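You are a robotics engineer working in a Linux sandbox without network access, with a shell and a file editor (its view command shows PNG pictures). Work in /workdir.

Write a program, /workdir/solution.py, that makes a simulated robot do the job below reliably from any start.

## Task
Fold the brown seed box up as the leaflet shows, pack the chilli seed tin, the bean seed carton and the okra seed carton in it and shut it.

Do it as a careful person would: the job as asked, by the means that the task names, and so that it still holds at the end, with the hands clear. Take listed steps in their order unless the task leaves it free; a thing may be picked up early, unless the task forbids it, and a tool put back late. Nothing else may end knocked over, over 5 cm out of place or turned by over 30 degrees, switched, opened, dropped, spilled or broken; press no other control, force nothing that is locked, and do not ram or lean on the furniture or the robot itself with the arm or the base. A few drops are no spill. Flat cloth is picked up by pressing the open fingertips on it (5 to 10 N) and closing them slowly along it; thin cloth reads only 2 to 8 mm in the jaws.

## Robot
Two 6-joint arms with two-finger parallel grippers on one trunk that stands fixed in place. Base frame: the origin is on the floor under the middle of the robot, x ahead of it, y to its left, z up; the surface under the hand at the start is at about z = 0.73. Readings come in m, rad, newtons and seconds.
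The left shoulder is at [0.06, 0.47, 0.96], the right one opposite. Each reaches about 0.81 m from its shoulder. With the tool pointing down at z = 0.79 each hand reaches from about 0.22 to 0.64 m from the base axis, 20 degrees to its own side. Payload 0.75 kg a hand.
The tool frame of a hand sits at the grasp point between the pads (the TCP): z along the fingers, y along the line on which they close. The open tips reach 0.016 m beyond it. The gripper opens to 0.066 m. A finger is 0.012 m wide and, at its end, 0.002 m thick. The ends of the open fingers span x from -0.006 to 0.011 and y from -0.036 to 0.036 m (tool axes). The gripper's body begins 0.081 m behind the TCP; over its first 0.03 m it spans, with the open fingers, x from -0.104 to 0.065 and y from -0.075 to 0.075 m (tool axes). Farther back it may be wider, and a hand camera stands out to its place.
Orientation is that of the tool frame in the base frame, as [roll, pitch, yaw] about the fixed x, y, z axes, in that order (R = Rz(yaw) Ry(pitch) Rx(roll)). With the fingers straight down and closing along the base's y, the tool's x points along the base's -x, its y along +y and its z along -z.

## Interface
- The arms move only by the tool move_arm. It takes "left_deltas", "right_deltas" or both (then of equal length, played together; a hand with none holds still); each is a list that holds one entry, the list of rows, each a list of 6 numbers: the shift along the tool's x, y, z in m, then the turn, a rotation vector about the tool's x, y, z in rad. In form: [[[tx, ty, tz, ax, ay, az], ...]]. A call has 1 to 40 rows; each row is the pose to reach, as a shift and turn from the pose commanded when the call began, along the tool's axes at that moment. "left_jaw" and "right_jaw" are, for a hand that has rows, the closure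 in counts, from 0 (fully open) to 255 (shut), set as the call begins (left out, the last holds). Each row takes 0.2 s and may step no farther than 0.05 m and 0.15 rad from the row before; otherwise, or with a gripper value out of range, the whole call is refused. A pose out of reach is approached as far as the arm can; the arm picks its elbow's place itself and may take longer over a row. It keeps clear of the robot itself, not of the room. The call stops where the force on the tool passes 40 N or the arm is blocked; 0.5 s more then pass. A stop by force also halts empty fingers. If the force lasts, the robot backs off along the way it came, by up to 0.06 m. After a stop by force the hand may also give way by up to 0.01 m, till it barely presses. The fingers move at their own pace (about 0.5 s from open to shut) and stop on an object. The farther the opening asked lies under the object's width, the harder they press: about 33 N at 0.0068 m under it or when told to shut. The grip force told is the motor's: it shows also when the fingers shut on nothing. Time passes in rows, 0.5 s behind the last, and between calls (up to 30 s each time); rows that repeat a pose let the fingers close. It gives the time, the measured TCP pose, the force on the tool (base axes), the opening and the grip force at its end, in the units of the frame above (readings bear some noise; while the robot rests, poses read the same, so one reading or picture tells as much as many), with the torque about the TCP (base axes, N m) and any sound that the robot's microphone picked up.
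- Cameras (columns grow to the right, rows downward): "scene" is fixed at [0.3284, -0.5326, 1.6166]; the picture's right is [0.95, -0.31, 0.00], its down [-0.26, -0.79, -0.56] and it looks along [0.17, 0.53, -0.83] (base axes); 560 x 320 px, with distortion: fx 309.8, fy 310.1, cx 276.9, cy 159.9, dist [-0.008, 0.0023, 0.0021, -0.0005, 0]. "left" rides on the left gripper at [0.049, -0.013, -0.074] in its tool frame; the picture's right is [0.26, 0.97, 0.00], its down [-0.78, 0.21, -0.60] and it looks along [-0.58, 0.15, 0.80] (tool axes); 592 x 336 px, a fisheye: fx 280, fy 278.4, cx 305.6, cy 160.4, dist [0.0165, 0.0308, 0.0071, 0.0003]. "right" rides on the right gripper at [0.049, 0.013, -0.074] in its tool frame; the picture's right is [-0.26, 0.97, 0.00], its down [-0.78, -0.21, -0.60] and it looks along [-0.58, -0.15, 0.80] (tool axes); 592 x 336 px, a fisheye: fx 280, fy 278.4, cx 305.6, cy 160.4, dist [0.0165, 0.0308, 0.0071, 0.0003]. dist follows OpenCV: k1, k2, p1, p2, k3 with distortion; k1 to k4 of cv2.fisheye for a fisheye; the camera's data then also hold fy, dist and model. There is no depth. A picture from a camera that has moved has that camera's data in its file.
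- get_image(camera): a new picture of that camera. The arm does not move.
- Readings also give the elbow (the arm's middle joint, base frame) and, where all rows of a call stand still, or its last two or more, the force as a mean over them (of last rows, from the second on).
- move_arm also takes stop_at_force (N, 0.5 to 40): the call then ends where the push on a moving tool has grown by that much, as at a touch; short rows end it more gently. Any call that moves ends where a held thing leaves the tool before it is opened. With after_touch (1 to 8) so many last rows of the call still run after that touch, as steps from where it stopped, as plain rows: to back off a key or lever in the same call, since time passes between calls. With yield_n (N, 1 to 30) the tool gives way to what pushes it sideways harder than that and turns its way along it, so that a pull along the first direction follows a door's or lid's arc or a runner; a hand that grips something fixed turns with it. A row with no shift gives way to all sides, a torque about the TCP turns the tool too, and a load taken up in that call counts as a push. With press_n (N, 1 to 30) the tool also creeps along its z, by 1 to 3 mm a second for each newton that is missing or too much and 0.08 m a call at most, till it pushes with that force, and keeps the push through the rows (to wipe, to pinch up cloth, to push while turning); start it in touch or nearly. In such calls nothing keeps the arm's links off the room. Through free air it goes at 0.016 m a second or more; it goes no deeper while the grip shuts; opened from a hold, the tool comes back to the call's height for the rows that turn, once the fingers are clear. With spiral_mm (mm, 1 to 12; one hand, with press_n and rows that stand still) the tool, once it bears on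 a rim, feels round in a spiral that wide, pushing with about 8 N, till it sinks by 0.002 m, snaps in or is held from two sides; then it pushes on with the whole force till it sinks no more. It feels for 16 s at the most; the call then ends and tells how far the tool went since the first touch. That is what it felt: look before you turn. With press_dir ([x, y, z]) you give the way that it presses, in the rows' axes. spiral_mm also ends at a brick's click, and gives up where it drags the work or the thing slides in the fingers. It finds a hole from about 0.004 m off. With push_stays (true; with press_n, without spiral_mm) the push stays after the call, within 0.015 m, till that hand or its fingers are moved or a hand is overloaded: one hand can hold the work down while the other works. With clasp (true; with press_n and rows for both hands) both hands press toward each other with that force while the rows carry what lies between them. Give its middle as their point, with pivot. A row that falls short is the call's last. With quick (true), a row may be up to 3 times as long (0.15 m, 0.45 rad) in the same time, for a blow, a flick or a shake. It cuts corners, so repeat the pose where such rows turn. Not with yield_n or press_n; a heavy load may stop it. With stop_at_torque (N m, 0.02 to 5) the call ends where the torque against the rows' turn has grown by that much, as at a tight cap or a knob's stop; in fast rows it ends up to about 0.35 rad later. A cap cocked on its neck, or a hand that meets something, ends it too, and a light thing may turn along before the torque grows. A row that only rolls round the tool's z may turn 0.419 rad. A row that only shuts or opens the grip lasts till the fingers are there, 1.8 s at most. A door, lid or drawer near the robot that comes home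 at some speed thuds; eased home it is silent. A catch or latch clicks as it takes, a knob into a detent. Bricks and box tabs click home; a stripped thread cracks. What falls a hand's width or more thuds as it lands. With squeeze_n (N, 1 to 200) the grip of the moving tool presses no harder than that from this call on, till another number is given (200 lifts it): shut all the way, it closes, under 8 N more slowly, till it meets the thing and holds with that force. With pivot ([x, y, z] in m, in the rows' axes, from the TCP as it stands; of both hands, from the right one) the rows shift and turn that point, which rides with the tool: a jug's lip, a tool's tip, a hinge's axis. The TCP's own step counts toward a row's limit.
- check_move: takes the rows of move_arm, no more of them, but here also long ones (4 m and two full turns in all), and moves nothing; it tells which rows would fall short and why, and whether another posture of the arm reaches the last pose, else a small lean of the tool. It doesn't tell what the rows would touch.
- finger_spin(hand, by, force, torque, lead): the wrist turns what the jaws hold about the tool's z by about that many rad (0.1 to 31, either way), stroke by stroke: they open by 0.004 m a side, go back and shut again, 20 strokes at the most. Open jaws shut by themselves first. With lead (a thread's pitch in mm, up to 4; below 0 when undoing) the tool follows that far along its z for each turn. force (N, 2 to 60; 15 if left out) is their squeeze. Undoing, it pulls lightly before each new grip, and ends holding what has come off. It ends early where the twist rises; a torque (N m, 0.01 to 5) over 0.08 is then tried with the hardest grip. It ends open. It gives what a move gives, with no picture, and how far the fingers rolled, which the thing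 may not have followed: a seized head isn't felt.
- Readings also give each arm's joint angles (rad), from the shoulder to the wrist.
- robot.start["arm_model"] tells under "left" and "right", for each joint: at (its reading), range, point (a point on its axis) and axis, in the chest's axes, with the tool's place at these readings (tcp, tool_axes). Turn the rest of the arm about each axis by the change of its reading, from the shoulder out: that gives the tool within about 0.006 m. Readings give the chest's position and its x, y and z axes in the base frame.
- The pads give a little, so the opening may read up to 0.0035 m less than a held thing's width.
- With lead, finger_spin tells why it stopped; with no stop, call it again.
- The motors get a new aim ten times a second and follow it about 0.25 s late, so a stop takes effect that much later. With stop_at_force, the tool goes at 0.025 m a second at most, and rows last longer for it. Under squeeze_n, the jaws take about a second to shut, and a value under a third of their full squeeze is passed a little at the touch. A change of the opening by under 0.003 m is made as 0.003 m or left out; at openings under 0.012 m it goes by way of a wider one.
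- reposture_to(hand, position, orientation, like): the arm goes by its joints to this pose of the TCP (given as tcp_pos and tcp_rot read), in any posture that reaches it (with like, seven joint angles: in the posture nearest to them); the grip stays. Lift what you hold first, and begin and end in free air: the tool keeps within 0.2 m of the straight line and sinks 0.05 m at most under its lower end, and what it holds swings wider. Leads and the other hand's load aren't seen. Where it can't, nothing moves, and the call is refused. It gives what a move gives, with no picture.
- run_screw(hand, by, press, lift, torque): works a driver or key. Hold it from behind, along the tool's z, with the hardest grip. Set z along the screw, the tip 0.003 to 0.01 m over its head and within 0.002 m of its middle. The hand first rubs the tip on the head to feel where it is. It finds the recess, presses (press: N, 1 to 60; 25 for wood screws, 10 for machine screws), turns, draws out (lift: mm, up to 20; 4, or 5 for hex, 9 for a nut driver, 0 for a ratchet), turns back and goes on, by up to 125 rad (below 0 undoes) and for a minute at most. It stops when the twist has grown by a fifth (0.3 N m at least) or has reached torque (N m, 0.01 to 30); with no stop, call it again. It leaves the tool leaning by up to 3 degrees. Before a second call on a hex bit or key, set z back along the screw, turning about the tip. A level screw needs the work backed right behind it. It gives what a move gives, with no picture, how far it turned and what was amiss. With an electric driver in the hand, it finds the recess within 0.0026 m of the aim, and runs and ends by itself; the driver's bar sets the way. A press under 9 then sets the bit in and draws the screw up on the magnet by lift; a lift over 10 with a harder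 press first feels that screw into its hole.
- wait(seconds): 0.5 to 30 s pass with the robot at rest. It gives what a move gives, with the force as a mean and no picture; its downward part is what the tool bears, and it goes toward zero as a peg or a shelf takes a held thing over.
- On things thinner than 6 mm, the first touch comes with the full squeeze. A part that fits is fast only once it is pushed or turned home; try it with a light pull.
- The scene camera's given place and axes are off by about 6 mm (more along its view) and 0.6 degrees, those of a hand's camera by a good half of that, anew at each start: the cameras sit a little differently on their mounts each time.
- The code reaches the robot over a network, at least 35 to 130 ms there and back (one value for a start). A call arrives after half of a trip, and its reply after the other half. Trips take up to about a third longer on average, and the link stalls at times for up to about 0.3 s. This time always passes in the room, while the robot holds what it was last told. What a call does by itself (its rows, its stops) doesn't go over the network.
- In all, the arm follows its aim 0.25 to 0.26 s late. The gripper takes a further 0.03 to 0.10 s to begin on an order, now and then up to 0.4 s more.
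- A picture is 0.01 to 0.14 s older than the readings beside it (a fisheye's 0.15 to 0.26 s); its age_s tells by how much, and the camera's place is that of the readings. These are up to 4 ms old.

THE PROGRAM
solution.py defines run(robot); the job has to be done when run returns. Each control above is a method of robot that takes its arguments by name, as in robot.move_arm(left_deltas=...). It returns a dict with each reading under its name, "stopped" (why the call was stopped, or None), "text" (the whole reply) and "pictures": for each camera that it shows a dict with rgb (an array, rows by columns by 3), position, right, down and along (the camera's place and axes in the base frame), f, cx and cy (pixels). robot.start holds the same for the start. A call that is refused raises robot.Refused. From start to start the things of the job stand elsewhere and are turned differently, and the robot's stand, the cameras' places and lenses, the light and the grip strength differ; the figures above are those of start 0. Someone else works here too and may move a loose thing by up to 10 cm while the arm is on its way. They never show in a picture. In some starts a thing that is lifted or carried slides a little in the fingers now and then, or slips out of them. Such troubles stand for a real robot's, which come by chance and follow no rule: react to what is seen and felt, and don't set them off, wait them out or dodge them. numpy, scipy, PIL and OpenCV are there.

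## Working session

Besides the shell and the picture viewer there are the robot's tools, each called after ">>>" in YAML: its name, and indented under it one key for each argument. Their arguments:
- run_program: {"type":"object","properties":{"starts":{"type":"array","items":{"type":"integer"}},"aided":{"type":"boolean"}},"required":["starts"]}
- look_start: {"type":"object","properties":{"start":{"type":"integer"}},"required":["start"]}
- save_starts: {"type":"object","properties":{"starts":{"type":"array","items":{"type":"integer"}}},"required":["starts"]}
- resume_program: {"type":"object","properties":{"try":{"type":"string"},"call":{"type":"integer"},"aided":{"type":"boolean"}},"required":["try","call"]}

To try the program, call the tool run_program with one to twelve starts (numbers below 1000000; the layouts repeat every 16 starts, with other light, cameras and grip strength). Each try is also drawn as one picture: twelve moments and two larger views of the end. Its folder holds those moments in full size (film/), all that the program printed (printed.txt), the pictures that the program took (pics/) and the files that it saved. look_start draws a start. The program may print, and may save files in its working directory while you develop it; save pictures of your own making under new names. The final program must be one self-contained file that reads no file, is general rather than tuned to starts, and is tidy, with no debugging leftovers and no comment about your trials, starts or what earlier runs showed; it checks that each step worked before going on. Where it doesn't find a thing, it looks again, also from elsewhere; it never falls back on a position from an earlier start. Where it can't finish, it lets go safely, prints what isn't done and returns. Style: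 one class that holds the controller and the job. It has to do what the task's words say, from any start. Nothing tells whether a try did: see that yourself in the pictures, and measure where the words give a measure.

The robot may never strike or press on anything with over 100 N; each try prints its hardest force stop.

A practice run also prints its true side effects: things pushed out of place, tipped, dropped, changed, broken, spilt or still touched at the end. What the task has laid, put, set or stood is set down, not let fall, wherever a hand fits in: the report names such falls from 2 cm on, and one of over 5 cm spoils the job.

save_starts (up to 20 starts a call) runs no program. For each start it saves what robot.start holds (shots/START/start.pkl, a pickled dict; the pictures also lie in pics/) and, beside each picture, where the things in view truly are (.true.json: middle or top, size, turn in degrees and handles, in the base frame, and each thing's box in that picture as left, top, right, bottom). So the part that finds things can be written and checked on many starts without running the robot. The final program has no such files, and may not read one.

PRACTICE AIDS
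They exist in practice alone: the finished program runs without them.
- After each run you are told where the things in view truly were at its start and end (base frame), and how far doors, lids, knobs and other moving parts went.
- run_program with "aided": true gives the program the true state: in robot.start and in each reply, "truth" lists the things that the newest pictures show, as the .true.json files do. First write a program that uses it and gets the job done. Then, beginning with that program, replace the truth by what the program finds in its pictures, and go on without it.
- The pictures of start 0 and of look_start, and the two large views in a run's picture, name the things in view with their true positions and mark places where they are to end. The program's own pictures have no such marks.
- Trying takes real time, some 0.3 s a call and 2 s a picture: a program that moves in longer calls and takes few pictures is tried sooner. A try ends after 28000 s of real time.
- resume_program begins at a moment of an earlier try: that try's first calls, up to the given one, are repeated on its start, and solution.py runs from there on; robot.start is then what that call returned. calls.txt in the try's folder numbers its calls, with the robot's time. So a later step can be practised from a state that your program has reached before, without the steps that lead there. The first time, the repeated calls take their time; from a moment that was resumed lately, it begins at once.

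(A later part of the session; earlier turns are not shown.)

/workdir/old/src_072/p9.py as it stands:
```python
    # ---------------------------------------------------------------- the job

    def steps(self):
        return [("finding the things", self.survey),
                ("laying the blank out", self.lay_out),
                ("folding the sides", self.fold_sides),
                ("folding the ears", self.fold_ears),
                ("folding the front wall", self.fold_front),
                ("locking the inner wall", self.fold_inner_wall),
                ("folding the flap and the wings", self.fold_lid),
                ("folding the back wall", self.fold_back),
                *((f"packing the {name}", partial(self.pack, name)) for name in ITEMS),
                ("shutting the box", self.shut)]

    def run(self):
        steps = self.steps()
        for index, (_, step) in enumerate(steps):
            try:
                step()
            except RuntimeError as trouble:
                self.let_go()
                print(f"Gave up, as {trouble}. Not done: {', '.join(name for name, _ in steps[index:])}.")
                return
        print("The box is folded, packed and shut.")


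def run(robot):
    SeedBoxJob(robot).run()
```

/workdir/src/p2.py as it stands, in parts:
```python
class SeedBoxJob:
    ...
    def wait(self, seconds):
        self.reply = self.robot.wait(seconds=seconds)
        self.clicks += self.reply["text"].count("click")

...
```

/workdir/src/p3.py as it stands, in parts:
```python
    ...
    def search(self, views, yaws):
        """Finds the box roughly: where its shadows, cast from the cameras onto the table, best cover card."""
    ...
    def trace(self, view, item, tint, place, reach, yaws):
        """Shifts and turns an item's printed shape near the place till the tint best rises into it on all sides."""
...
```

>>> run_program:
  starts: [1015]
  aided: true

```text
start 1015: the program ran to its end; ended at 85 s after 56 calls; force stops 0; side effects: none; picture: runs/088_start1015/film.png
truly, at the start (base frame, m): brown seed box middle [0.357, 0.065, 0.731], turned -161.0 degrees; chilli seed tin middle [0.34, 0.349, 0.74], turned -95.0 degrees; brown seed box inside top [0.357, 0.064, 0.733], turned -161.0 degrees; bean seed carton middle [0.326, -0.299, 0.74], turned -108.0 degrees; okra seed carton middle [0.411, -0.292, 0.74], turned -90.0 degrees; brown seed box right lid wing middle [0.319, -0.148, 0.731], turned to 0.0 degrees (shut 90.0, open 0.0); brown seed box lid flap middle [0.446, -0.192, 0.731], turned to -0.0 degrees (shut 90.0, open 0.0); brown seed box lid middle [0.417, -0.111, 0.731], turned to -0.0 degrees (shut 90.0, open 0.0); brown seed box front wall middle [0.325, 0.156, 0.731], turned to -0.0 degrees (shut 90.0, open 0.0); brown seed box wall top middle [0.316, 0.182, 0.731], turned to -0.0 degrees (shut 90.0, open 0.0); brown seed box inner wall middle [0.308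, 0.207, 0.731], turned to 0.0 degrees (shut 90.0, open 0.0); brown seed box right back ear middle [0.279, -0.062, 0.731], turned to 0.0 degrees (shut 90.0, open 0.0); brown seed box right side middle [0.247, 0.027, 0.731], turned to 0.0 degrees (shut 90.0, open 0.0); brown seed box back wall middle [0.388, -0.025, 0.731], turned to -0.0 degrees (shut 90.0, open 0.0); brown seed box right front ear middle [0.216, 0.12, 0.731], turned to -0.0 degrees (shut 90.0, open 0.0); brown seed box left side middle [0.466, 0.103, 0.731], turned to 0.0 degrees (shut 90.0, open 0.0)
truly, at the end (base frame, m): brown seed box middle [0.372, 0.05, 0.732], turned -108.0 degrees; chilli seed tin middle [0.34, 0.349, 0.74], turned -95.0 degrees; brown seed box inside top [0.374, 0.05, 0.733], turned -108.0 degrees; bean seed carton middle [0.326, -0.299, 0.74], turned -108.0 degrees; brown seed box right front ear middle [0.244, -0.03, 0.732], turned to 0.0 degrees (shut 90.0, open 0.0); brown seed box left front ear middle [0.314, 0.19, 0.732], turned to 0.0 degrees (shut 90.0, open 0.0); brown seed box right side middle [0.337, -0.06, 0.731], turned to -0.0 degrees (shut 90.0, open 0.0); brown seed box left side middle [0.407, 0.161, 0.731], turned to -0.0 degrees (shut 90.0, open 0.0); brown seed box front wall middle [0.281, 0.08, 0.732], turned to 0.0 degrees (shut 90.0, open 0.0); brown seed box wall top middle [0.255, 0.088, 0.732], turned to -0.0 degrees (shut 90.0, open 0.0); brown seed box inner wall middle [0.229, 0.096, 0.732], turned to 0.0 degrees (shut 90.0, open 0.0); brown seed box left back ear middle [0.498, 0.131, 0.732], turned to 0.0 degrees (shut 90.0, open 0.0); brown seed box right back ear middle [0.428, -0.089, 0.732], turned to 0.0 degrees (shut 90.0, open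 0.0); brown seed box back wall middle [0.463, 0.021, 0.732], turned to -0.0 degrees (shut 90.0, open 0.0); brown seed box left lid wing middle [0.584, 0.093, 0.732], turned to 0.1 degrees (shut 90.0, open 0.0); brown seed box right lid wing middle [0.52, -0.107, 0.732], turned to 0.1 degrees (shut 90.0, open 0.0)
truly, parts that move: brown seed box right lid wing turns from 90 (shut) to 0 (open) degrees: 0 at the start, 0 to 0.1 on the way, 0.1 at the end; brown seed box lid flap turns from 90 (shut) to 0 (open) degrees: -0 at the start, -0 to 0.1 on the way, 0.1 at the end; brown seed box lid turns from 90 (shut) to 0 (open) degrees: -0 at the start, -0 to -0 on the way, -0 at the end; brown seed box front wall turns from 90 (shut) to 0 (open) degrees: -0 at the start, -0 to -0 on the way, 0 at the end; brown seed box wall top turns from 90 (shut) to 0 (open) degrees: -0 at the start, -0 to -0 on the way, -0 at the end; brown seed box inner wall turns from 90 (shut) to 0 (open) degrees: 0 at the start, 0 to 0 on the way, 0 at the end; brown seed box right back ear turns from 90 (shut) to 0 (open) degrees: 0 at the start, 0 to 0 on the way, 0 at the end; brown seed box right side turns from 90 (shut) to 0 (open) degrees: 0 at the start, 0 to 0 on the way, -0 at the end
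```

```bash
cd /workdir && ls runs | tail -3 && cat runs/088_start1015/out.txt | cut -c1-200; cat runs/088_start1015/trace.txt | cut -c1-190 | head -70; cat dev.py
```

```text
087_start7001
087_start8010
088_start1015
STEP 0 finding the things #0 t=0
  cal q0.99 #18 [356.1  70.  199.1] err [-0.9  5.   0.1]
STEP 1 laying the blank out #18 t=17
  look0 q0.96 #28 [372.2  63.3 247.8] err [-1.8  5.3 -0.2]
  look1 q0.97 #38 [370.7  55.  252.3] err [-1.3  5.   0.3]
  cal q0.92 #56 [371.2  54.9 252.6] err [-0.8  4.9  0.6]
The box is folded, packed and shut.
END 56 84.8 
#18 sight okra pic0 [ 411. -288.] 90 q0.85 err [0. 4.] 0
#18 sight bean pic0 [ 326. -295.] 72 q0.94 err [0. 4.] 0
#18 sight chil pic0 [339. 353.] 0 q0.97 err [-1.  4.] 0
#19 slide | l -112,-95,70 e 3,0,-3 F -2,3,4 w0 | r 72,191,72 e 2,1,-1 F -3,-1,5 w0 | box 1,5,-0 t0 
#20 pin | l -115,-96,13 e 0,-1,-2 F 1,-1,4 w0 | box 1,5,-0 t0 
#21 pin | l -116,-97,3 e -1,-2,-0 F 4,-3,19 w0 | box 1,5,-0 t0 
#22 pin | r 72,191,13 e 2,1,-2 F 4,3,5 w0 | box 1,5,-0 t0 
#23 pin | r 72,189,2 e 2,-1,-1 F 1,1,15 w0 | box 1,5,-0 t0 
#24 slide | l 2,-130,4 e 4,-0,1 F 11,-16,21 w0 | r -117,193,1 e 1,4,-2 F 19,3,15 w0 | box -11,17,49 t0 
#25 rise | l -114,-94,60 e 1,1,0 F -0,-3,-9 w0 | r 72,194,58 e 2,4,-2 F 1,1,-7 w0 | box -4,3,-4 t0 
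#26 photograph | l -127,11,168 e -1,0,-2 F -4,-14,-1 w66 | r 124,30,170 e 0,1,0 F -15,6,-2 w66 | box -4,3,-4 t0 
#29 slide | l -115,-94,75 e 0,1,2 F 2,10,-5 w0 | r 115,95,74 e 0,-0,1 F -2,1,4 w0 | box 4,4,0 t0 
#30 pin | l -115,-96,14 e 0,-1,-1 F -1,-3,3 w0 | box 4,4,0 t0 
#31 pin | l -113,-96,4 e 2,-1,1 F -3,-7,20 w0 | box 5,4,0 t0 
#32 pin | r 114,97,17 e -1,2,2 F -3,1,5 w0 | box 5,4,0 t0 
#33 pin | r 117,95,2 e 2,-0,-1 F 6,-2,17 w0 | box 5,4,0 t0 
#34 slide | l -97,-107,4 e 2,-5,1 F -2,8,5 w0 | r 118,102,2 e 2,-3,-1 F 7,-10,19 w0 | box 12,3,4 t0 
#35 rise | l -114,-96,61 e 1,-1,1 F -0,-2,-8 w0 | r 115,97,60 e -0,2,0 F 1,-0,-7 w0 | box 4,3,0 t0 
#36 photograph | l -126,13,169 e -0,2,-1 F -4,-15,-2 w66 | r 124,29,171 e 0,1,1 F 1,1,-8 w66 | box 4,3,0 t0 
#39 photograph | l -126,2,171 e -1,2,1 F 5,16,-0 w66 | r 125,1,170 e 0,1,0 F -16,4,0 w66 | box 4,3,-0 t0 
#42 photograph | l -110,-90,82 e 0,0,2 F 5,11,-4 w66 | r 111,-91,78 e 1,-1,-2 F 1,-0,4 w66 | box 4,3,-0 t0 
#45 photograph | l -140,29,70 e 0,-1,-0 F -1,-13,1 w66 | r 140,30,71 e -0,0,1 F -12,5,-5 w66 | box 4,3,-0 t0 
#48 photograph | l -106,139,69 e -1,-1,-1 F -1,-18,3 w66 | r 104,140,72 e -1,-0,2 F 7,-5,5 w66 | box 4,3,-0 t0 
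#51 photograph | l -120,-19,70 e -0,1,0 F 1,13,-6 w66 | r 120,-19,71 e -0,1,1 F -11,4,-6 w66 | box 4,3,-0 t0 
#54 photograph | l -90,-80,82 e 0,-0,2 F 3,12,-5 w66 | r 91,-80,79 e 1,0,-1 F 10,-0,2 w66 | box 4,3,-0 t0 


# ---- development harness
import pickle,sys,traceback,time
np.set_printoptions(precision=1,suppress=True,linewidth=200)
def tname(n): return n.replace('brown seed box','').strip().replace('lid wing','wing').replace('lid flap','flap')
def short(n): return ''.join(w[0] for w in n.split())
class Tap:
    def __init__(s,r,n): s._r=r; s.start=r.start; s.Refused=r.Refused; s.n=n; s.T={}; s.log=[]; s.note(r.start)
    def note(s,o):
        s.T.update({tname(t['name']):dict(t,n=s.n) for t in o.get('truth',[])})
    def __getattr__(s,name):
        def f(**a):
            s.n+=1; o=getattr(s._r,name)(**a); s.note(o)
            if name!='get_image':
                x=[l[:160] for l in o['text'].split('\n') if not l.startswith(('left_','right_','chest','time','truth','stops so far')) and 'allow' not in l]
                if x and 'stopped' not in x[0]: print(f'  NOTE #{s.n}',x)
            return o
        return f
def truth_state(T,since=-1):
    T={k:t for k,t in T.items() if t['n']>=since}
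    f={k:T[k]['now'] for k in HINGES if k in T and 'now' in T[k]}
    if '' not in T: return None,f
    pose=vec(*np.array(T['']['centre'][:2])*1e3,T['']['yaw'])
    return pose,f
class Dev(SeedBoxJob):
    def snap(self,s):
        v=SeedBoxJob.snap(self,s); v.id=len(PICS)
        PICS.append(dict(s=s,joints=v.joints,png=cv2.imencode('.png',v.rgb)[1],n=self.robot.n,T=dict(self.robot.T),errors=self.arms[s].errors.copy())); return v
    def play(self,rows,jaws,settle,**k):
        try: SeedBoxJob.play(self,rows,jaws,settle,**k)
        finally:
            if self.pose is not None:
                who=[f.name for f in traceback.extract_stack() if f.name not in('play','move','go','travel','<lambda>')][-1]
                B=rot(Z*self.pose[2]); o=vec(*self.pose[:2],0); F=lambda v:','.join(f'{x:.0f}' for x in v); line=f'#{self.robot.n} {who}'
                for s in rows:
                    p=self.tip(s)[0]; line+=f" | {HANDS[s][0]} {F((p-o)@B)} e {F((p-rows[s][-1][0])@B)} F {F(np.array(self.reply[HANDS[s]+'_contact_force'])@B)} w{self.width(s):.0f}"
                tp,tf=truth_state(self.robot.T,self.robot.n)
                if tp is not None: line+=f" | box {F((vec(*tp[:2],0)-o)@B[:,:2])},{wrap(tp[2]-self.pose[2]):.0f} t{self.robot.T['']['tilt']:.0f}"
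                line+=' '+' '.join(f'{short(n)}={a:.0f}' for n,a in tf.items() if abs(a-SHOWN.get(n,0))>1.4 and not SHOWN.update({n:a}))
                TRACE.append(line)
    def send(self,commands,jaws,options):
        SeedBoxJob.send(self,commands,jaws,options)
        for s in commands:
            q=self.read_joints(s); qc=self.inverse(s,*self.arms[s].command,q)[0]; tcp,_,P,A=self.forward(s,q); h=HANDS[s]
            TAU.append((self.robot.n,s,q,qc-q,np.cross(A,tcp-P)@self.reply[h+'_contact_force']/1e3+A@self.reply[h+'_torque']))
    def compare(self,tag,since):
        tp,tf=truth_state(self.robot.T,since); o=f'  {tag} #{self.robot.n} {self.pose}'
        if tp is not None: o+=f' err {vec(*(self.pose-tp)[:2],wrap(self.pose[2]-tp[2]))}'
        for n,a in self.folds.items():
            if abs(a-SEEN.get(n,0))>2.5 or abs(a-tf.get(n,a))>4:
                SEEN[n]=a; o+=f' {short(n)}={a:.0f}'+(f'({tf[n]:.0f})' if n in tf else '')+('!' if abs(a-tf.get(n,a))>5 else '')
        print(o)
    def fit(self,views,reaches,*a,**k):
        q=SeedBoxJob.fit(self,views,reaches,*a,**k)
        if k.get('calibrate'): self.compare(f'cal q{q:.2f}',-1)
        return q
    def sight(self,views,name):
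        r=SeedBoxJob.sight(self,views,name); t=self.robot.T.get(name)
        o='none' if not r else f'{r.place[:2].round()} {r.yaw:.0f} q{r.quality:.2f}'+(f" err {(r.place[:2]-np.array(t['centre'][:2])*1e3).round()} {0 if ITEMS[name].round else wrap(r.yaw-t['yaw'],180):.0f}" if t else '')
        if views: TRACE.append(f'#{self.robot.n} sight {name[:4]} pic{views[0].id} {o}')
        return r
    def state(self): return {k:v for k,v in self.__dict__.items() if k not in('robot','reply','views','move')}
    def interpret(self,views,doubts):
        rec=dict(ids=[v.id for v in views],pose=self.pose.copy(),folds=dict(self.folds),doubts=doubts,n=self.robot.n); since=PICS[views[0].id]['n']
        q=SeedBoxJob.interpret(self,views,doubts); rec.update(out=(self.pose.copy(),dict(self.folds),q),truth=truth_state(self.robot.T,since)); LOOKS.append(rec)
        self.compare(f'look{len(LOOKS)-1} q{q:.2f}',since)
        if OPT.get('truth'): self.folds.update(rec['truth'][1]); q=max(0.9,self.fit(views,(10,5,3)))
        return q
    def steps(self):
        def wrapped(i,name,f):
            def g():
                import zlib
                print(f'STEP {i} {name} #{self.robot.n} t={self.reply["time_s"]:.0f}'); open(f'keep{i}.pkl','wb').write(zlib.compress(pickle.dumps((i,self.robot.n,self.state()))))
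                r=f()
                if r is not None: self.compare(f'-> {r}',-1)
            return name,g
        return [wrapped(i,*x) for i,x in enumerate(SeedBoxJob.steps(self))][OPT.get('first',0):OPT.get('last',99)+1]
def run(robot):
    global TAU,PICS,LOOKS,TRACE,SHOWN,SEEN
    import zlib
    TAU=[]; PICS,LOOKS,TRACE,SHOWN,SEEN=[],[],[],{},{}
    if KEPT:
        i,n,st=pickle.loads(zlib.decompress(KEPT)); OPT['first']=i; j=Dev.__new__(Dev); j.__dict__.update(st); j.robot=Tap(robot,n); j.views=[]; j.wait(0.5); j.items={n:j.items[n] for n in list(ITEMS)[max(0,i-8):]}
    else: j=Dev(Tap(robot,0))
    o=sys.stdout; sys.stdout=open('out.txt','w')
    try: j.run()
    except Exception: traceback.print_exc(file=sys.stdout,limit=-4)
    finally:
        print('END',j.robot.n,j.reply['time_s'],' '.join(f'{short(n)}={a:.0f}' for n,a in truth_state(j.robot.T)[1].items() if abs(a)>1))
        sys.stdout.close(); sys.stdout=o; open('trace.txt','w').write('\n'.join(TRACE)+'\n')
        pickle.dump(dict(tau=TAU,pics=PICS,looks=LOOKS,state=j.state()),open('log.pkl','wb'))
```

```bash
cd /workdir && cat > solution.py <<'E'
def run(robot):
    r=robot.start
    for k in ('left_tcp_pos','left_contact_force','right_tcp_pos','right_contact_force','stopped'): print(k,r.get(k))
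    r=robot.wait(seconds=1)
    for k in ('left_tcp_pos','left_contact_force','right_tcp_pos','right_contact_force'): print(k,r.get(k))
    for t in r.get('truth',[]):
        if t['name']=='brown seed box' or 'leaf' in t['name']: print(t)
E
```

```text
(no output)
```

>>> resume_program:
  try: "087_start1015"
  call: 33
  aided: true

```text
start 1015: the program ran to its end; ended at 59 s after 1 calls; force stops 0; side effects: seed box lid is still touched; seed box left side is still touched; picture: runs/089_start1015/film.png
truly, at the start (base frame, m): brown seed box middle [0.357, 0.065, 0.731], turned -161.0 degrees; chilli seed tin middle [0.34, 0.349, 0.74], turned -95.0 degrees; brown seed box inside top [0.357, 0.064, 0.733], turned -161.0 degrees; bean seed carton middle [0.326, -0.299, 0.74], turned -108.0 degrees; okra seed carton middle [0.411, -0.292, 0.74], turned -90.0 degrees; brown seed box right lid wing middle [0.319, -0.148, 0.731], turned to 0.0 degrees (shut 90.0, open 0.0); brown seed box lid flap middle [0.446, -0.192, 0.731], turned to -0.0 degrees (shut 90.0, open 0.0); brown seed box lid middle [0.417, -0.111, 0.731], turned to -0.0 degrees (shut 90.0, open 0.0); brown seed box front wall middle [0.325, 0.156, 0.731], turned to -0.0 degrees (shut 90.0, open 0.0); brown seed box wall top middle [0.316, 0.182, 0.731], turned to -0.0 degrees (shut 90.0, open 0.0); brown seed box inner wall middle [0.308, 0.207, 0.731], turned to 0.0 degrees (shut 90.0, open 0.0); brown seed box right back ear middle [0.279, -0.062, 0.731], turned to 0.0 degrees (shut 90.0, open 0.0); brown seed box right side middle [0.247, 0.027, 0.731], turned to 0.0 degrees (shut 90.0, open 0.0); brown seed box back wall middle [0.388, -0.025, 0.731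], turned to -0.0 degrees (shut 90.0, open 0.0); brown seed box right front ear middle [0.216, 0.12, 0.731], turned to -0.0 degrees (shut 90.0, open 0.0); brown seed box left side middle [0.466, 0.103, 0.731], turned to 0.0 degrees (shut 90.0, open 0.0)
truly, at the end (base frame, m): brown seed box middle [0.376, 0.071, 0.732], turned -114.0 degrees; chilli seed tin middle [0.34, 0.349, 0.74], turned -95.0 degrees; brown seed box inside top [0.378, 0.07, 0.733], turned -114.0 degrees; bean seed carton middle [0.326, -0.299, 0.74], turned -108.0 degrees; okra seed carton middle [0.411, -0.292, 0.74], turned -90.0 degrees; brown seed box right lid wing middle [0.506, -0.102, 0.732], turned to 0.1 degrees (shut 90.0, open 0.0); brown seed box left front ear middle [0.334, 0.216, 0.732], turned to 0.0 degrees (shut 90.0, open 0.0); brown seed box left side middle [0.423, 0.176, 0.731], turned to -0.0 degrees (shut 90.0, open 0.0); brown seed box lid middle [0.546, -0.005, 0.731], turned to 0.0 degrees (shut 90.0, open 0.0); brown seed box right back ear middle [0.416, -0.074, 0.732], turned to 0.0 degrees (shut 90.0, open 0.0); brown seed box lid flap middle [0.625, -0.04, 0.732], turned to 0.1 degrees (shut 90.0, open 0.0); brown seed box back wall middle [0.464, 0.032, 0.732], turned to -0.0 degrees (shut 90.0, open 0.0); brown seed box front wall middle [0.288, 0.11, 0.732], turned to 0.0 degrees (shut 90.0, open 0.0); brown seed box wall top middle [0.263, 0.121, 0.732], turned to 0.3 degrees (shut 90.0, open 0.0); brown seed box left back ear middle [0.51, 0.137, 0.732], turned to 0.0 degrees (shut 90.0, open 0.0); brown seed box inner wall middle [0.239, 0.132, 0.732], turned to -0.0 degrees (shut 90.0, open 0.0)
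truly, parts that move: brown seed box right lid wing turns from 90 (shut) to 0 (open) degrees: 0 at the start, 0 to 0.1 on the way, 0.1 at the end; brown seed box lid flap turns from 90 (shut) to 0 (open) degrees: -0 at the start, -0 to 0.1 on the way, 0.1 at the end; brown seed box lid turns from 90 (shut) to 0 (open) degrees: -0 at the start, -0 to -0 on the way, 0 at the end; brown seed box front wall turns from 90 (shut) to 0 (open) degrees: -0 at the start, -0 to -0 on the way, 0 at the end; brown seed box wall top turns from 90 (shut) to 0 (open) degrees: -0 at the start, -0 to 0.3 on the way, 0.3 at the end; brown seed box inner wall turns from 90 (shut) to 0 (open) degrees: 0 at the start, 0 to 0 on the way, -0 at the end; brown seed box right back ear turns from 90 (shut) to 0 (open) degrees: 0 at the start, 0 to 0 on the way, 0 at the end; brown seed box right side turns from 90 (shut) to 0 (open) degrees: 0 at the start, 0 to 0 on the way, 0 at the end
left_tcp_pos [0.3792, 0.2058, 0.751]
left_contact_force [-1.7, -0.9, 14.1]
right_tcp_pos [0.5151, -0.0699, 0.7453]
right_contact_force [-4.9, -3.8, 14.0]
stopped None
left_tcp_pos [0.3793, 0.2058, 0.7509]
left_contact_force [-1.8, 0.2, 15.4]
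right_tcp_pos [0.5151, -0.0699, 0.7452]
right_contact_force [2.1, 2.0, 13.2]
{'name': 'brown seed box', 'centre': [0.376, 0.071, 0.732], 'size': [0.183, 0.143, 0.003], 'yaw': -114.0, 'tilt': 0, 'foot_top_z': [0.73, 0.733]}
```

>>> resume_program:
  try: "087_start1015"
  call: 34
  aided: true

```text
start 1015: the program ran to its end; ended at 61 s after 1 calls; force stops 1, the hardest at 40 N; side effects: seed box lid is still touched; seed box left side is still touched; picture: runs/090_start1015/film.png
truly, at the start (base frame, m): brown seed box middle [0.357, 0.065, 0.731], turned -161.0 degrees; chilli seed tin middle [0.34, 0.349, 0.74], turned -95.0 degrees; brown seed box inside top [0.357, 0.064, 0.733], turned -161.0 degrees; bean seed carton middle [0.326, -0.299, 0.74], turned -108.0 degrees; okra seed carton middle [0.411, -0.292, 0.74], turned -90.0 degrees; brown seed box right lid wing middle [0.319, -0.148, 0.731], turned to 0.0 degrees (shut 90.0, open 0.0); brown seed box lid flap middle [0.446, -0.192, 0.731], turned to -0.0 degrees (shut 90.0, open 0.0); brown seed box lid middle [0.417, -0.111, 0.731], turned to -0.0 degrees (shut 90.0, open 0.0); brown seed box front wall middle [0.325, 0.156, 0.731], turned to -0.0 degrees (shut 90.0, open 0.0); brown seed box wall top middle [0.316, 0.182, 0.731], turned to -0.0 degrees (shut 90.0, open 0.0); brown seed box inner wall middle [0.308, 0.207, 0.731], turned to 0.0 degrees (shut 90.0, open 0.0); brown seed box right back ear middle [0.279, -0.062, 0.731], turned to 0.0 degrees (shut 90.0, open 0.0); brown seed box right side middle [0.247, 0.027, 0.731], turned to 0.0 degrees (shut 90.0, open 0.0); brown seed box back wall middle [0.388, -0.025, 0.731], turned to -0.0 degrees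 (shut 90.0, open 0.0); brown seed box right front ear middle [0.216, 0.12, 0.731], turned to -0.0 degrees (shut 90.0, open 0.0); brown seed box left side middle [0.466, 0.103, 0.731], turned to 0.0 degrees (shut 90.0, open 0.0)
truly, at the end (base frame, m): brown seed box middle [0.358, 0.071, 0.732], turned -110.0 degrees; chilli seed tin middle [0.34, 0.349, 0.74], turned -95.0 degrees; brown seed box inside top [0.36, 0.07, 0.733], turned -110.0 degrees; bean seed carton middle [0.326, -0.299, 0.74], turned -108.0 degrees; okra seed carton middle [0.411, -0.292, 0.74], turned -90.0 degrees; brown seed box right lid wing middle [0.5, -0.093, 0.732], turned to 0.1 degrees (shut 90.0, open 0.0); brown seed box left front ear middle [0.306, 0.213, 0.732], turned to 0.5 degrees (shut 90.0, open 0.0); brown seed box left side middle [0.398, 0.179, 0.731], turned to -0.0 degrees (shut 90.0, open 0.0); brown seed box lid middle [0.533, 0.007, 0.731], turned to 0.0 degrees (shut 90.0, open 0.0); brown seed box right back ear middle [0.408, -0.07, 0.732], turned to 0.0 degrees (shut 90.0, open 0.0); brown seed box lid flap middle [0.614, -0.023, 0.732], turned to 0.1 degrees (shut 90.0, open 0.0); brown seed box back wall middle [0.448, 0.038, 0.732], turned to -0.0 degrees (shut 90.0, open 0.0); brown seed box front wall middle [0.268, 0.104, 0.732], turned to 0.0 degrees (shut 90.0, open 0.0); brown seed box wall top middle [0.242, 0.113, 0.732], turned to 0.3 degrees (shut 90.0, open 0.0); brown seed box left back ear middle [0.487, 0.146, 0.732], turned to 0.0 degrees (shut 90.0, open 0.0); brown seed box inner wall middle [0.217, 0.122, 0.732], turned to -0.0 degrees (shut 90.0, open 0.0)
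truly, parts that move: brown seed box right lid wing turns from 90 (shut) to 0 (open) degrees: 0 at the start, 0 to 0.1 on the way, 0.1 at the end; brown seed box lid flap turns from 90 (shut) to 0 (open) degrees: -0 at the start, -0 to 0.1 on the way, 0.1 at the end; brown seed box lid turns from 90 (shut) to 0 (open) degrees: -0 at the start, -0 to -0 on the way, 0 at the end; brown seed box front wall turns from 90 (shut) to 0 (open) degrees: -0 at the start, -0 to -0 on the way, 0 at the end; brown seed box wall top turns from 90 (shut) to 0 (open) degrees: -0 at the start, -0 to 0.3 on the way, 0.3 at the end; brown seed box inner wall turns from 90 (shut) to 0 (open) degrees: 0 at the start, 0 to 0 on the way, -0 at the end; brown seed box right back ear turns from 90 (shut) to 0 (open) degrees: 0 at the start, 0 to 0 on the way, 0 at the end; brown seed box right side turns from 90 (shut) to 0 (open) degrees: 0 at the start, 0 to 0 on the way, 0 at the end
left_tcp_pos [0.3477, 0.2059, 0.7513]
left_contact_force [8.6, -7.9, -1.5]
right_tcp_pos [0.5064, -0.0609, 0.7455]
right_contact_force [15.8, 9.1, 1.3]
stopped stopped in row 8 (left hand): the force on the tool passed its limit at 40 N (the readings are from after the stop); the commanded pose is now the measured one
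left_tcp_pos [0.3469, 0.207, 0.7511]
left_contact_force [8.7, -6.4, -0.5]
right_tcp_pos [0.5054, -0.0602, 0.7457]
right_contact_force [11.2, 5.4, -0.4]
{'name': 'brown seed box', 'centre': [0.358, 0.071, 0.732], 'size': [0.183, 0.143, 0.003], 'yaw': -110.0, 'tilt': 0, 'foot_top_z': [0.73, 0.733]}
```

```bash
cd /workdir && python3 - <<'E'
import glob,re,numpy as np
for f in sorted(glob.glob('runs/0[6-8]*/trace.txt')):
    L=open(f).read().split('\n')
    for i,l in enumerate(L):
        if ' slide ' in l and i and ' pin ' in L[i-1]:
            m=re.findall(r'([lr]) (\S+) e (\S+) F (\S+)',l)
            b=re.search(r'box (\S+)',L[i+1])
            print(f[5:-10],l.split()[0],' '.join(f"{h} e{e} |F|={np.linalg.norm(eval(F)):.0f} z{eval(F)[2]}" for h,p,e,F in m),'->',b and b.group(1))
E
grep -n "bring_to" src/*.py; cat t10.py | head -40
```

```text
060_start208 #24 l e11,3,0 |F|=11 z6 r e-2,2,-0 |F|=25 z18 -> -24,6,-7
060_start208 #34 l e9,-8,0 |F|=11 z7 r e1,1,-0 |F|=28 z20 -> -5,-1,-1
060_start229 #24 l e9,6,2 |F|=9 z5 r e-4,2,1 |F|=26 z19 -> -1,-6,-6
060_start229 #34 l e9,-3,1 |F|=22 z18 r e0,2,1 |F|=27 z18 -> -9,-1,-4
060_start251 #24 l e-0,6,-1 |F|=28 z20 r e2,-7,-0 |F|=27 z22 -> 7,10,7
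060_start251 #34 l e1,1,1 |F|=27 z21 r e9,-14,-1 |F|=17 z9 -> 7,4,-1
060_start266 #24 l e9,3,2 |F|=8 z1 r e-2,3,-2 |F|=23 z16 -> -19,1,-7
060_start266 #34 l e9,-8,1 |F|=11 z6 r e0,2,-1 |F|=24 z18 -> -1,-0,0
063_start208 #24 l e10,3,-0 |F|=9 z4 r e-2,3,-1 |F|=26 z18 -> -25,6,-8
063_start208 #34 l e9,-8,-1 |F|=12 z5 r e0,1,-0 |F|=27 z20 -> -6,-1,-1
063_start231 #24 l e11,-3,1 |F|=16 z11 r e2,3,0 |F|=28 z18 -> -5,-10,-9
063_start231 #34 l e3,-2,0 |F|=26 z22 r e1,1,1 |F|=25 z20 -> 2,4,-1
063_start243 #24 l e-3,7,-1 |F|=28 z19 r e-2,-1,1 |F|=28 z22 -> -1,4,5
063_start243 #34 l e-3,0,-0 |F|=26 z20 r e1,-1,1 |F|=27 z22 -> -3,5,1
063_start262 #24 l e10,-3,1 |F|=14 z4 r e-0,4,-2 |F|=27 z17 -> -27,10,-10
063_start262 #34 l e7,-10,1 |F|=7 z5 r e9,2,-1 |F|=13 z8 -> -0,1,0
064_start208 #24 l e10,3,0 |F|=11 z6 r e-3,4,-1 |F|=25 z18 -> -26,7,-8
064_start208 #34 l e10,-9,0 |F|=12 z6 r e0,1,-0 |F|=26 z19 -> -6,0,-1
064_start231 #24 l e-1,-2,0 |F|=13 z8 r e1,5,0 |F|=29 z19 -> -11,-7,-11
064_start231 #34 l e4,-5,-1 |F|=29 z23 r e1,-2,0 |F|=26 z20 -> -1,3,-1
064_start243 #24 l e-4,8,-2 |F|=26 z18 r e-2,-2,1 |F|=31 z23 -> -0,4,5
064_start243 #34 l e-3,0,-1 |F|=27 z20 r e1,-2,1 |F|=29 z23 -> -3,3,1
066_start208 #24 l e10,3,1 |F|=11 z5 r e-3,3,-1 |F|=24 z17 -> -28,8,-8
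066_start208 #34 l e10,-9,1 |F|=12 z3 r e0,0,0 |F|=24 z18 -> -7,-1,-1
066_start243 #24 l e-3,6,-1 |F|=27 z18 r e1,-2,1 |F|=30 z24 -> -1,7,5
066_start243 #34 l e2,-3,-0 |F|=16 z12 r e8,-8,1 |F|=17 z9 -> 1,3,-1
072_start320 #24 l e11,3,-1 |F|=11 z5 r e-2,3,-2 |F|=25 z17 -> -20,2,-6
072_start320 #34 l e9,-9,-1 |F|=12 z4 r e1,2,-1 |F|=23 z17 -> -4,-0,-1
072_start323 #24 l e-40,-8,-1 |F|=16 z0 r e3,-12,5 |F|=4 z-1 -> 19,5,-44
072_start323 #34 l e-2,-1,-1 |F|=27 z21 r e1,1,2 |F|=28 z23 -> -6,5,3
072_start327 #24 l e11,-4,1 |F|=9 z5 r e1,2,-2 |F|=27 z17 -> 1,-5,-4
072_start327 #34 l e-1,-1,1 |F|=27 z22 r e3,-3,-2 |F|=24 z18 -> 5,5,-1
072_start329 #24 l e9,-3,1 |F|=14 z7 r e1,3,-2 |F|=27 z17 -> -3,-5,-6
072_start329 #34 l e7,-9,1 |F|=11 z5 r e1,-0,-1 |F|=23 z17 -> 7,-4,0
075_start321 #24 l e7,5,2 |F|=12 z6 r e-4,2,-1 |F|=29 z18 -> -21,-8,-7
075_start321 #34 l e8,-5,2 |F|=12 z6 r e-1,4,-0 |F|=29 z21 -> -7,-3,-1
075_start322 #24 l e-3,6,-2 |F|=26 z17 r e-0,-2,1 |F|=29 z22 -> -6,-4,7
075_start322 #34 l e-2,1,-1 |F|=24 z19 r e5,-2,1 |F|=16 z12 -> -2,-6,1
075_start324 #24 l e8,6,0 |F|=10 z3 r e-3,1,1 |F|=28 z19 -> -4,-12,-6
075_start324 #34 l e13,-5,0 |F|=10 z5 r e0,2,1 |F|=29 z19 -> -17,-5,-7
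075_start324 #44 l e0,-3,0 |F|=24 z19 r e2,-1,1 |F|=28 z22 -> -1,7,0
075_start325 #24 l e7,3,2 |F|=13 z6 r e-4,2,0 |F|=27 z19 -> -4,-2,-4
075_start325 #34 l e11,-4,2 |F|=6 z3 r e0,2,0 |F|=26 z17 -> -7,-2,-3
076_start323 #24 l e-3,7,-2 |F|=26 z17 r e-1,-3,2 |F|=29 z22 -> -2,4,5
076_start323 #34 l e-2,1,-1 |F|=27 z20 r e2,1,2 |F|=28 z23 -> -6,5,1
076_start326 #24 l e10,-4,1 |F|=15 z4 r e0,4,-1 |F|=26 z18 -> -16,2,-5
076_start326 #34 l e2,-6,1 |F|=29 z23 r e3,-3,-2 |F|=24 z20 -> 2,4,1
076_start328 #24 l e9,-1,0 |F|=13 z6 r e-2,4,-0 |F|=29 z19 -> -3,-3,-3
076_start328 #34 l e-0,1,0 |F|=30 z24 r e1,1,-0 |F|=27 z19 -> 0,5,-2
076_start330 #24 l e6,3,1 |F|=8 z2 r e-1,3,-0 |F|=25 z19 -> -35,5,-11
076_start330 #34 l e8,-6,0 |F|=12 z5 r e1,1,1 |F|=25 z19 -> -12,1,-4
076_start330 #44 l e-4,0,0 |F|=28 z25 r e1,-3,0 |F|=22 z20 -> -3,3,-1
076_start331 #24 l e-1,7,0 |F|=28 z20 r e3,-5,1 |F|=33 z28 -> 6,8,6
076_start331 #34 l e-3,1,1 |F|=11 z2 r e5,-10,1 |F|=17 z11 -> 2,3,-1
076_start332 #24 l e6,-1,2 |F|=13 z7 r e-1,5,-1 |F|=25 z16 -> -3,-2,-4
076_start332 #34 l e4,-5,3 |F|=10 z2 r e0,-2,-1 |F|=21 z18 -> 6,-2,1
086_start338 #24 l e-2,5,-3 |F|=24 z16 r e1,-1,-1 |F|=26 z20 -> -4,-6,9
086_start338 #34 l e-1,1,-0 |F|=27 z22 r e7,-6,-1 |F|=15 z10 -> -0,-2,1
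086_start339 #24 l e-3,7,-2 |F|=28 z19 r e-1,-3,-0 |F|=29 z22 -> 1,6,4
086_start339 #34 l e-2,1,-0 |F|=26 z20 r e8,-9,-0 |F|=17 z9 -> 2,5,-1
086_start343 #24 l e10,-8,1 |F|=9 z-2 r e22,4,-1 |F|=17 z1 -> 21,3,46
086_start343 #34 l e2,-3,1 |F|=33 z24 r e0,-1,-2 |F|=25 z18 -> 6,4,0
086_start359 #24 l e4,-2,-0 |F|=32 z23 r e-0,7,-1 |F|=25 z17 -> -10,4,-5
086_start359 #34 l e1,-3,-0 |F|=30 z22 r e2,-1,-1 |F|=25 z18 -> 4,5,0
088_start1015 #24 l e4,-0,1 |F|=29 z21 r e1,4,-2 |F|=24 z15 -> -4,3,-4
088_start1015 #34 l e2,-5,1 |F|=10 z5 r e2,-3,-1 |F|=23 z19 -> 4,3,0
src/p5.py:74:            self.bring_to(SIDE_SITES[LEFT], [(-175, 0, 0)])
src/p5.py:112:    def bring_to(self, site, room=(), slack=1):
src/p6.py:12:        self.bring_to(SIDE_SITES[s], [(175 * s, 0, 0)])
src/p6.py:60:            self.bring_to(TRAY_SITE)
src/p6.py:72:        self.bring_to(TRAY_SITE)
src/p6.py:106:        self.bring_to(TRAY_SITE)
src/p6.py:134:        self.bring_to(TRAY_SITE)
src/p6.py:199:        self.bring_to(TRAY_SITE)
src/p7.py:9:        self.bring_to(LID_SITES[RIGHT], ELBOW_ROOM)
src/p7.py:36:        self.bring_to(LID_SITES[RIGHT], ELBOW_ROOM)
src/p7.py:66:        self.bring_to(LID_SITES[s], ELBOW_ROOM)
src/p7.py:95:        self.bring_to(PACK_SITE, ELBOW_ROOM[1:2])
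src/p8.py:87:        self.bring_to(PACK_SITE, slack=2)
src/p8.py:150:        self.bring_to(SHUT_SITE, slack=2)
from dry import *
REC={}
class R(Dry):
    key=None
    def bring_to(self,site,room=(),slack=1):
        who=traceback.extract_stack()[-2].name
        self.key=(tuple(site),who); self.pose=vec(*site)
    def look(self,*a,**k): self.interpret(0,0); self.views=[]; self.folds['lid']+=80*(self.key[1]=='close_lid'); self.folds['back wall']+=56*(self.key[1]=='close_lid')
    def play(self,rows,jaws,settle,**k):
        SeedBoxJob.play(self,rows,jaws,settle,**k); self.sync()
        tr=traceback.extract_stack()[-2].name=='travel'
        if self.key[1]=='pack': return
        for s in rows:
            for p,A,_ in rows[s][-1:] if tr else rows[s][::-2]:
                if np.linalg.norm(p-self.aside(s)[0])<1: continue
                B=rot(Z*self.pose[2]); o=vec(*self.pose[:2],0); G=np.vstack(list(gripper(round(self.arms[s].jaws)).values()))[::7]@A.T+p
                REC.setdefault(self.key,[]).append((s,(p-200*A[:,2]-o)@B,((G-o)@B)[G[:,2]<100]))
j=R(Fake(pickle.load(open('shots/3/start.pkl','rb')))); j.k=3; j.t=j.n=j.np=0
for n,f in j.steps():
    try: f()
    except Exception as e: print(n,repr(e))
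for (site,who),L in REC.items():
    print(who,site)
    for dx in (0,-25,-50):
        o=f'  dx{dx:4d} '
        for dy,da in ((0,0),(-40,0),(40,0),(0,-10),(0,10)):
            P=vec(*site)+(dx,dy,da); B=rot(Z*P[2]); c=vec(*P[:2],0)
            far={s:max(np.linalg.norm(B@w+c-j.arms[s].points[1]) for h,w,_ in L if h==s) for s in HANDS}
            o+=f'| {far[-1]:.0f} {far[1]:.0f} x{min((G@B.T+c)[:,0].min(initial=999) for _,_,G in L):.0f} '
        print(o)
print(j.arms[1].points, np.linalg.norm(np.diff(j.arms[1].points[[1,2,4]],axis=0),axis=1))
```

```bash
cd /workdir && cat src/p6.py src/p9.py
```

```text
    # ---------------------------------------------------------------- folding the tray

    def raise_side(self, s, attempt):
        """Folds a side up with one finger. A flat side is first prised off the table by friction on its cut edge."""
        def edge(angle, radius=47, inward=0, upward=0, height=0.5):
            return self.finger(s, vec(91.5, 0, height) + radius * swing(X, angle), tool(10 if flat else 40), 30,
                               upward * swing(X, angle + 90) - inward * swing(X, angle))

        def brace(force):
            return self.at(-s, (10, 0, 3), tool(26), vec(-force, 0, -18))

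        self.bring_to(SIDE_SITES[s], [(175 * s, 0, 0)])
        name, down, grip = SIDES[s], (4, 6, 3)[attempt % 3], min(15 + attempt, 17)
        flat = self.folds[name] < 5
        with self.checked({name: (0, 90)}):
            self.travel({s: edge(0, 57, height=70), -s: self.at(-s, (10, 0, 80), tool(26))}, {s: 30, -s: 0})
            self.go(s, edge(0, 57, height=12), settle=True)
            self.pin(-s, 18)
            if flat:
                self.go(s, edge(0, 56, height=4), edge(0, 53, 0, -down), least=3)
                self.move({s: [edge(0, 47, 2, -down), edge(0, 47, grip, -down / 2)], -s: [brace(0), brace(5)]}, least=3)
                self.go(s, *(edge(a, 47, grip, 3 * (a / 36) ** 0.7) for a in (1, *range(2, 39, 2))), pace=3)
                self.wait(1.5)
                self.move({s: [edge(32, 47), edge(24, 62)], -s: [brace(0)]}, least=3)
                self.folds[name] = 12
            else:
                gap = min(self.folds[name] / 2.2, 5)
                self.go(s, edge(0, 54, height=gap), edge(0, 42, height=gap), least=3)
                self.go(s, *(edge(a, 35, 0, max(a / 18, 3)) for a in (15, 30, 45, 65, 80, 95, 110)),
                        edge(80, 39), edge(55, 43), edge(50, 61), least=3)
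                self.folds[name] = 50
            self.rise(s, -s)

    def overfold_sides(self, angles, seconds):
        """Presses both sides in against each other, so far past upright that they spring back to it."""
        def push(s, angle, force=0, radius=36):
            point = vec(91.5 + 1.5 * sin(angle), 0, 1.5) + radius * swing(X, angle) - 2.5 * swing(X, angle + 90)
            return self.at(s, point, tool(25), force * swing(X, angle + 90))

        with self.checked({**dict.fromkeys(SIDES.values(), (50, 110)), **dict.fromkeys(EARS.values(), (-36, 10))}):
            self.travel({s: self.at(s, (142, 0, 80), tool(25)) for s in HANDS}, dict.fromkeys(HANDS, 0))
            self.move({s: [push(s, 25, radius=55)] for s in HANDS}, settle=True)
            self.move({s: [push(s, min(a, angles[s]), np.interp(min(a, angles[s]), (50, 130, 150), (0, 6, 10)))
                           for a in np.linspace(35, max(angles.values()), 18)] for s in HANDS})
            self.wait(seconds)
            self.move({s: [push(s, a) for a in np.linspace(angles[s] - 10, 60, 9)] for s in HANDS})
            self.folds.update(dict.fromkeys(SIDES.values(), 87))
            self.rise(*HANDS)

    def fold_sides(self):
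        """Raises both sides, then overfolds them till they stay upright."""
        for s, name in SIDES.items():
            self.achieve(f"lifting the {name}", lambda: self.folds[name] > 38, partial(self.raise_side, s), tries=8)
        angles = dict.fromkeys(HANDS, 150.0)

        def act(attempt):
            if attempt:
                for s, name in SIDES.items():
                    angles[s] = np.clip(angles[s] + (89 - self.folds[name]) / 0.5 - 2, 120, 158)
            self.bring_to(TRAY_SITE)
            self.overfold_sides(angles, 20)

        self.achieve("setting the sides upright", lambda: min(self.folds[name] for name in SIDES.values()) > 87.5, act)

    def fold_ear(self, s, end, attempt):
        """Pinches an ear at the front (end -1) or the back (end 1) and swings it in, past square."""
        def pinch(angle, height=28):
            turn = rot(3 * Y) @ rot(Z * angle * end)
            axes = tool(0, roll=180 + max(8 - angle, 0)) if end < 0 else tool(0, lean=13)
            return self.at(s, vec(91.5, 68 * end, 1.5) + turn @ (0, 40 * end, height), turn @ axes)

        self.bring_to(TRAY_SITE)
        name, overfold = EARS[s, end], 148 + 5 * attempt
        start = self.folds[name]
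        if s == LEFT:
            hover = self.at(RIGHT, (70, 175, 85), tool(30))
        else:
            hover = self.at(LEFT, (52, 108, 85), tool(24, 10)) if end < 0 else self.at(LEFT, (45, -105, 85), tool(24))
        with self.checked({name: (-30, 120)}):
            self.travel({s: self.at(s, (170, 60 * end, 130), tool(12, roll=-90 + 60 * end)), -s: hover}, {s: 30, -s: 0})
            self.travel({s: pinch(start, 80)})
            self.go(s, pinch(start), settle=True)
            self.pin(-s, 14)
            self.go(s, pinch(max(start, 8)), jaws=0, least=4)
            self.go(s, *(pinch(a) for a in np.linspace(max(start, 8), overfold, 15)))
            self.wait(4)
            self.go(s, *(pinch(a) for a in np.linspace(overfold, 92, 6)))
            self.folds[name] = 86
            self.rise(s, jaws=20)
            self.rise(-s)

    def fold_ears(self):
        for (s, end), name in EARS.items():
            self.achieve(f"folding the {name}", lambda: self.folds[name] > 78, partial(self.fold_ear, s, end))

    def raise_front(self, _):
        """Tips the tray up by an ear so that a finger gets under the front wall, and folds that up."""
        def under(angle, x, off, force=0, radius=75):
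            face = swing(-Y, angle + 90)
            return self.finger(LEFT, x * X + on_front(angle, 0, 0, radius - 55, off), fork(40, face), 40, force * face)

        def ear(height, tipped=0):
            point, turn = vec(-143, -68 - 40 * cos(self.folds["left front ear"]), height), rot(Y * tipped)
            return self.at(RIGHT, 91 * X + turn @ point, turn @ tool(22, roll=-87))

        self.bring_to(TRAY_SITE)
        with self.checked({"front wall": (0, 90)}):
            self.travel({LEFT: under(0, 140, 80)}, {LEFT: 40})
            self.travel({RIGHT: ear(88)}, {RIGHT: 25})
            self.move({RIGHT: [ear(28)], LEFT: [under(0, 112, 40), under(0, 107, 10)]}, settle=True)
            self.go(RIGHT, ear(28), jaws=0, least=4)
            self.go(RIGHT, ear(28, 7), least=4)
            self.go(LEFT, under(0, 100, 4), under(0, 75, 4), least=3)
            self.go(RIGHT, ear(28, 1), least=3)
            self.rise(RIGHT, height=85, jaws=20)
            self.go(RIGHT, self.at(RIGHT, (0, -15, 85), tool(20)), jaws=0)
            self.pin(RIGHT, 18)
            self.go(LEFT, *(under(a, max(76 - a / 5, 70), -5, min(3, 4 * (a / 90) ** 0.6)) for a in range(10, 86, 5)))
            self.wait(4)
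            self.go(LEFT, *(under(a, 71, -4) for a in range(80, 44, -5)),
                    under(45, 110, -4), under(60, 120, -4, radius=120))
            self.folds["front wall"] = 45
            self.rise(RIGHT)

    def crease_wall_top(self, _):
        """Pinches the narrow wall top and bends it over, so that the wall later rolls at the right crease first."""
        def pinch(wall, top, along=-4, off=0):
            axes = tool(27, roll=90, lean=90 - wall - top - 6 * min(top / 20, 1))
            return self.at(LEFT, on_front(wall, top, 0, along, off), axes)

        def outside(height):
            return self.at(LEFT, (0, -135, height), tool(27, roll=90, lean=-5))

        self.bring_to(TRAY_SITE)
        with self.checked({"front wall": (20, 70), "wall top": (0, 90), "inner wall": (0, 0)}):
            self.travel({LEFT: outside(115), RIGHT: self.at(RIGHT, (70, 112, 85), tool(28, 20))}, {LEFT: 40, RIGHT: 0})
            self.pin(RIGHT, 20)
            self.go(LEFT, outside(62), settle=True)
            self.go(LEFT, pinch(80, 0, 22, 17), step=10)
            self.go(LEFT, pinch(80, 0, 22), pinch(80, 0), jaws=16, least=3)
            self.go(LEFT, pinch(80, 0), jaws=0, least=4)
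            self.go(LEFT, *(pinch(np.interp(a, (23, 64), (80, 48)), a) for a in range(0, 93, 4)))
            self.wait(5)
            self.go(LEFT, *(pinch(48, a) for a in range(86, 49, -6)))
            self.go(LEFT, pinch(48, 50), pinch(48, 50, 65), jaws=25, least=4)
            self.folds.update({"front wall": 46, "wall top": 51})
            self.rise(LEFT, RIGHT)

    def roll_front(self):
        """Rolls the inner wall over the ears and down with one finger, while the other hand pins the floor."""
        def push(wall, top, total, along=33, gap=0):
            force = np.interp(total, (105, 150, 200, 250), (0, 3, 7, 8)) * (gap == 0) * swing(-Y, total + 90)
            point = 22 * X + on_front(wall, top, total - wall - top, along, -gap - 1.5 - 2.5 * max(0, sin(total)))
            return self.finger(LEFT, point, tool(14, roll=90), -48, force)

        wall, top, inner = (self.folds[name] for name in FRONT)
        total = wall + top + inner
        self.travel({LEFT: self.astride(125, -135), RIGHT: self.at(RIGHT, (46, 18, 85), tool(18))},
                    {LEFT: 48, RIGHT: 0})
        self.pin(RIGHT, 20)
        if inner < 35:
            self.go(LEFT, push(wall, top, total, gap=16), settle=True)
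            self.go(LEFT, *(push(*row) for row in np.linspace((wall, top, total), (89, 65, total + 56), 9)))
            self.go(LEFT, *(push(*row) for row in np.linspace((89, 65, total + 56, 33), (89, 92, 200, 33), 8)))
        else:
            self.go(LEFT, self.astride(100, -74), self.astride(38, -74), jaws=OPEN, settle=True)
            self.go(LEFT, self.astride(44, -40), step=5)
            self.go(LEFT, self.astride(75, -40), self.astride(75, -62), jaws=48)
        self.go(LEFT, *(push(*row) for row in np.linspace((89, 92, 200, 33), (89, 92, 235, 35), 8)))

    def astride(self, height, y=-68, force=0):
        """A pose of the left hand with a finger on either side of the front wall."""
        return self.at(LEFT, (22, y, height), tool(14, roll=90), force)

    def seat_tabs(self):
        """Squeezes the double wall at its foot and presses on its top till the tabs click into the floor."""
        def on_top(height, force=0):
            return self.at(RIGHT, (50, -62, height), tool(26), force)

        self.move({LEFT: [self.astride(19)], RIGHT: [(*self.arms[RIGHT].aim[:2], -8 * Z)]}, {LEFT: 28}, least=3)
        for _ in range(3):
            self.go(LEFT, self.astride(11, force=5), jaws=28, least=4)
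            self.go(LEFT, self.astride(11), jaws=0, least=5)
            if self.width(LEFT) < 12:
                break
        self.rise(RIGHT, height=70)
        self.go(RIGHT, on_top(72), on_top(62), settle=True)
        self.go(LEFT, self.astride(11), jaws=0, least=3, squeeze_n=10)
        self.go(RIGHT, on_top(51), least=2)
        for force in (13, 18, 22):
            self.move({RIGHT: [on_top(51, force)], LEFT: [self.astride(9, force=force - 3)]}, least=5, hold=15)
            if self.clicks:
                break
        self.withdraw(RIGHT, 0)
        self.rise(LEFT, jaws=24)

    def lock_front(self, _):
        """Rolls the inner wall in and seats it; only the click of its tabs counts as locked."""
        self.bring_to(TRAY_SITE)
        self.clicks = 0
        with self.guarded():
            self.roll_front()
            self.seat_tabs()
        self.locked = self.clicks > 0
        if self.locked:
            self.folds.update(dict.fromkeys([*SIDES.values(), EARS[LEFT, -1], EARS[RIGHT, -1]], 90))
            self.folds.update(zip(FRONT, (90, 82, 98)))
            self.creased = [EARS[LEFT, 1], EARS[RIGHT, 1]]
            self.look()
        else:
            self.look(*(dict(zip(FRONT, ((38, 66), (40, 66), inner))) for inner in ((0, 30), (30, 86))))

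    def fold_front(self):
        self.achieve("raising the front wall", lambda: self.folds["front wall"] > 35, self.raise_front)

    def fold_inner_wall(self):
        self.achieve("creasing the wall top", lambda: self.folds["wall top"] > 35, self.crease_wall_top)
        self.achieve("locking the front wall", lambda: self.locked, self.lock_front)


    # ---------------------------------------------------------------- the job

    def steps(self):
        """The job's steps, in the leaflet's order."""
        return [("finding the things", self.survey),
                ("laying the blank out", self.lay_out),
                ("folding the sides", self.fold_sides),
                ("folding the ears", self.fold_ears),
                ("folding the front wall", self.fold_front),
                ("locking the inner wall", self.fold_inner_wall),
                ("folding the flap and the wings", self.fold_lid),
                ("folding the back wall", self.fold_back),
                *((f"packing the {name}", partial(self.pack, name)) for name in ITEMS),
                ("shutting the box", self.shut)]

    def run(self):
        steps = self.steps()
        for index, (_, step) in enumerate(steps):
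            try:
                step()
            except RuntimeError as trouble:
                self.let_go()
                print(f"Gave up, as {trouble}. Not done: {', '.join(name for name, _ in steps[index:])}.")
                return
        print("The box is folded, packed and shut.")


def run(robot):
    SeedBoxJob(robot).run()
```

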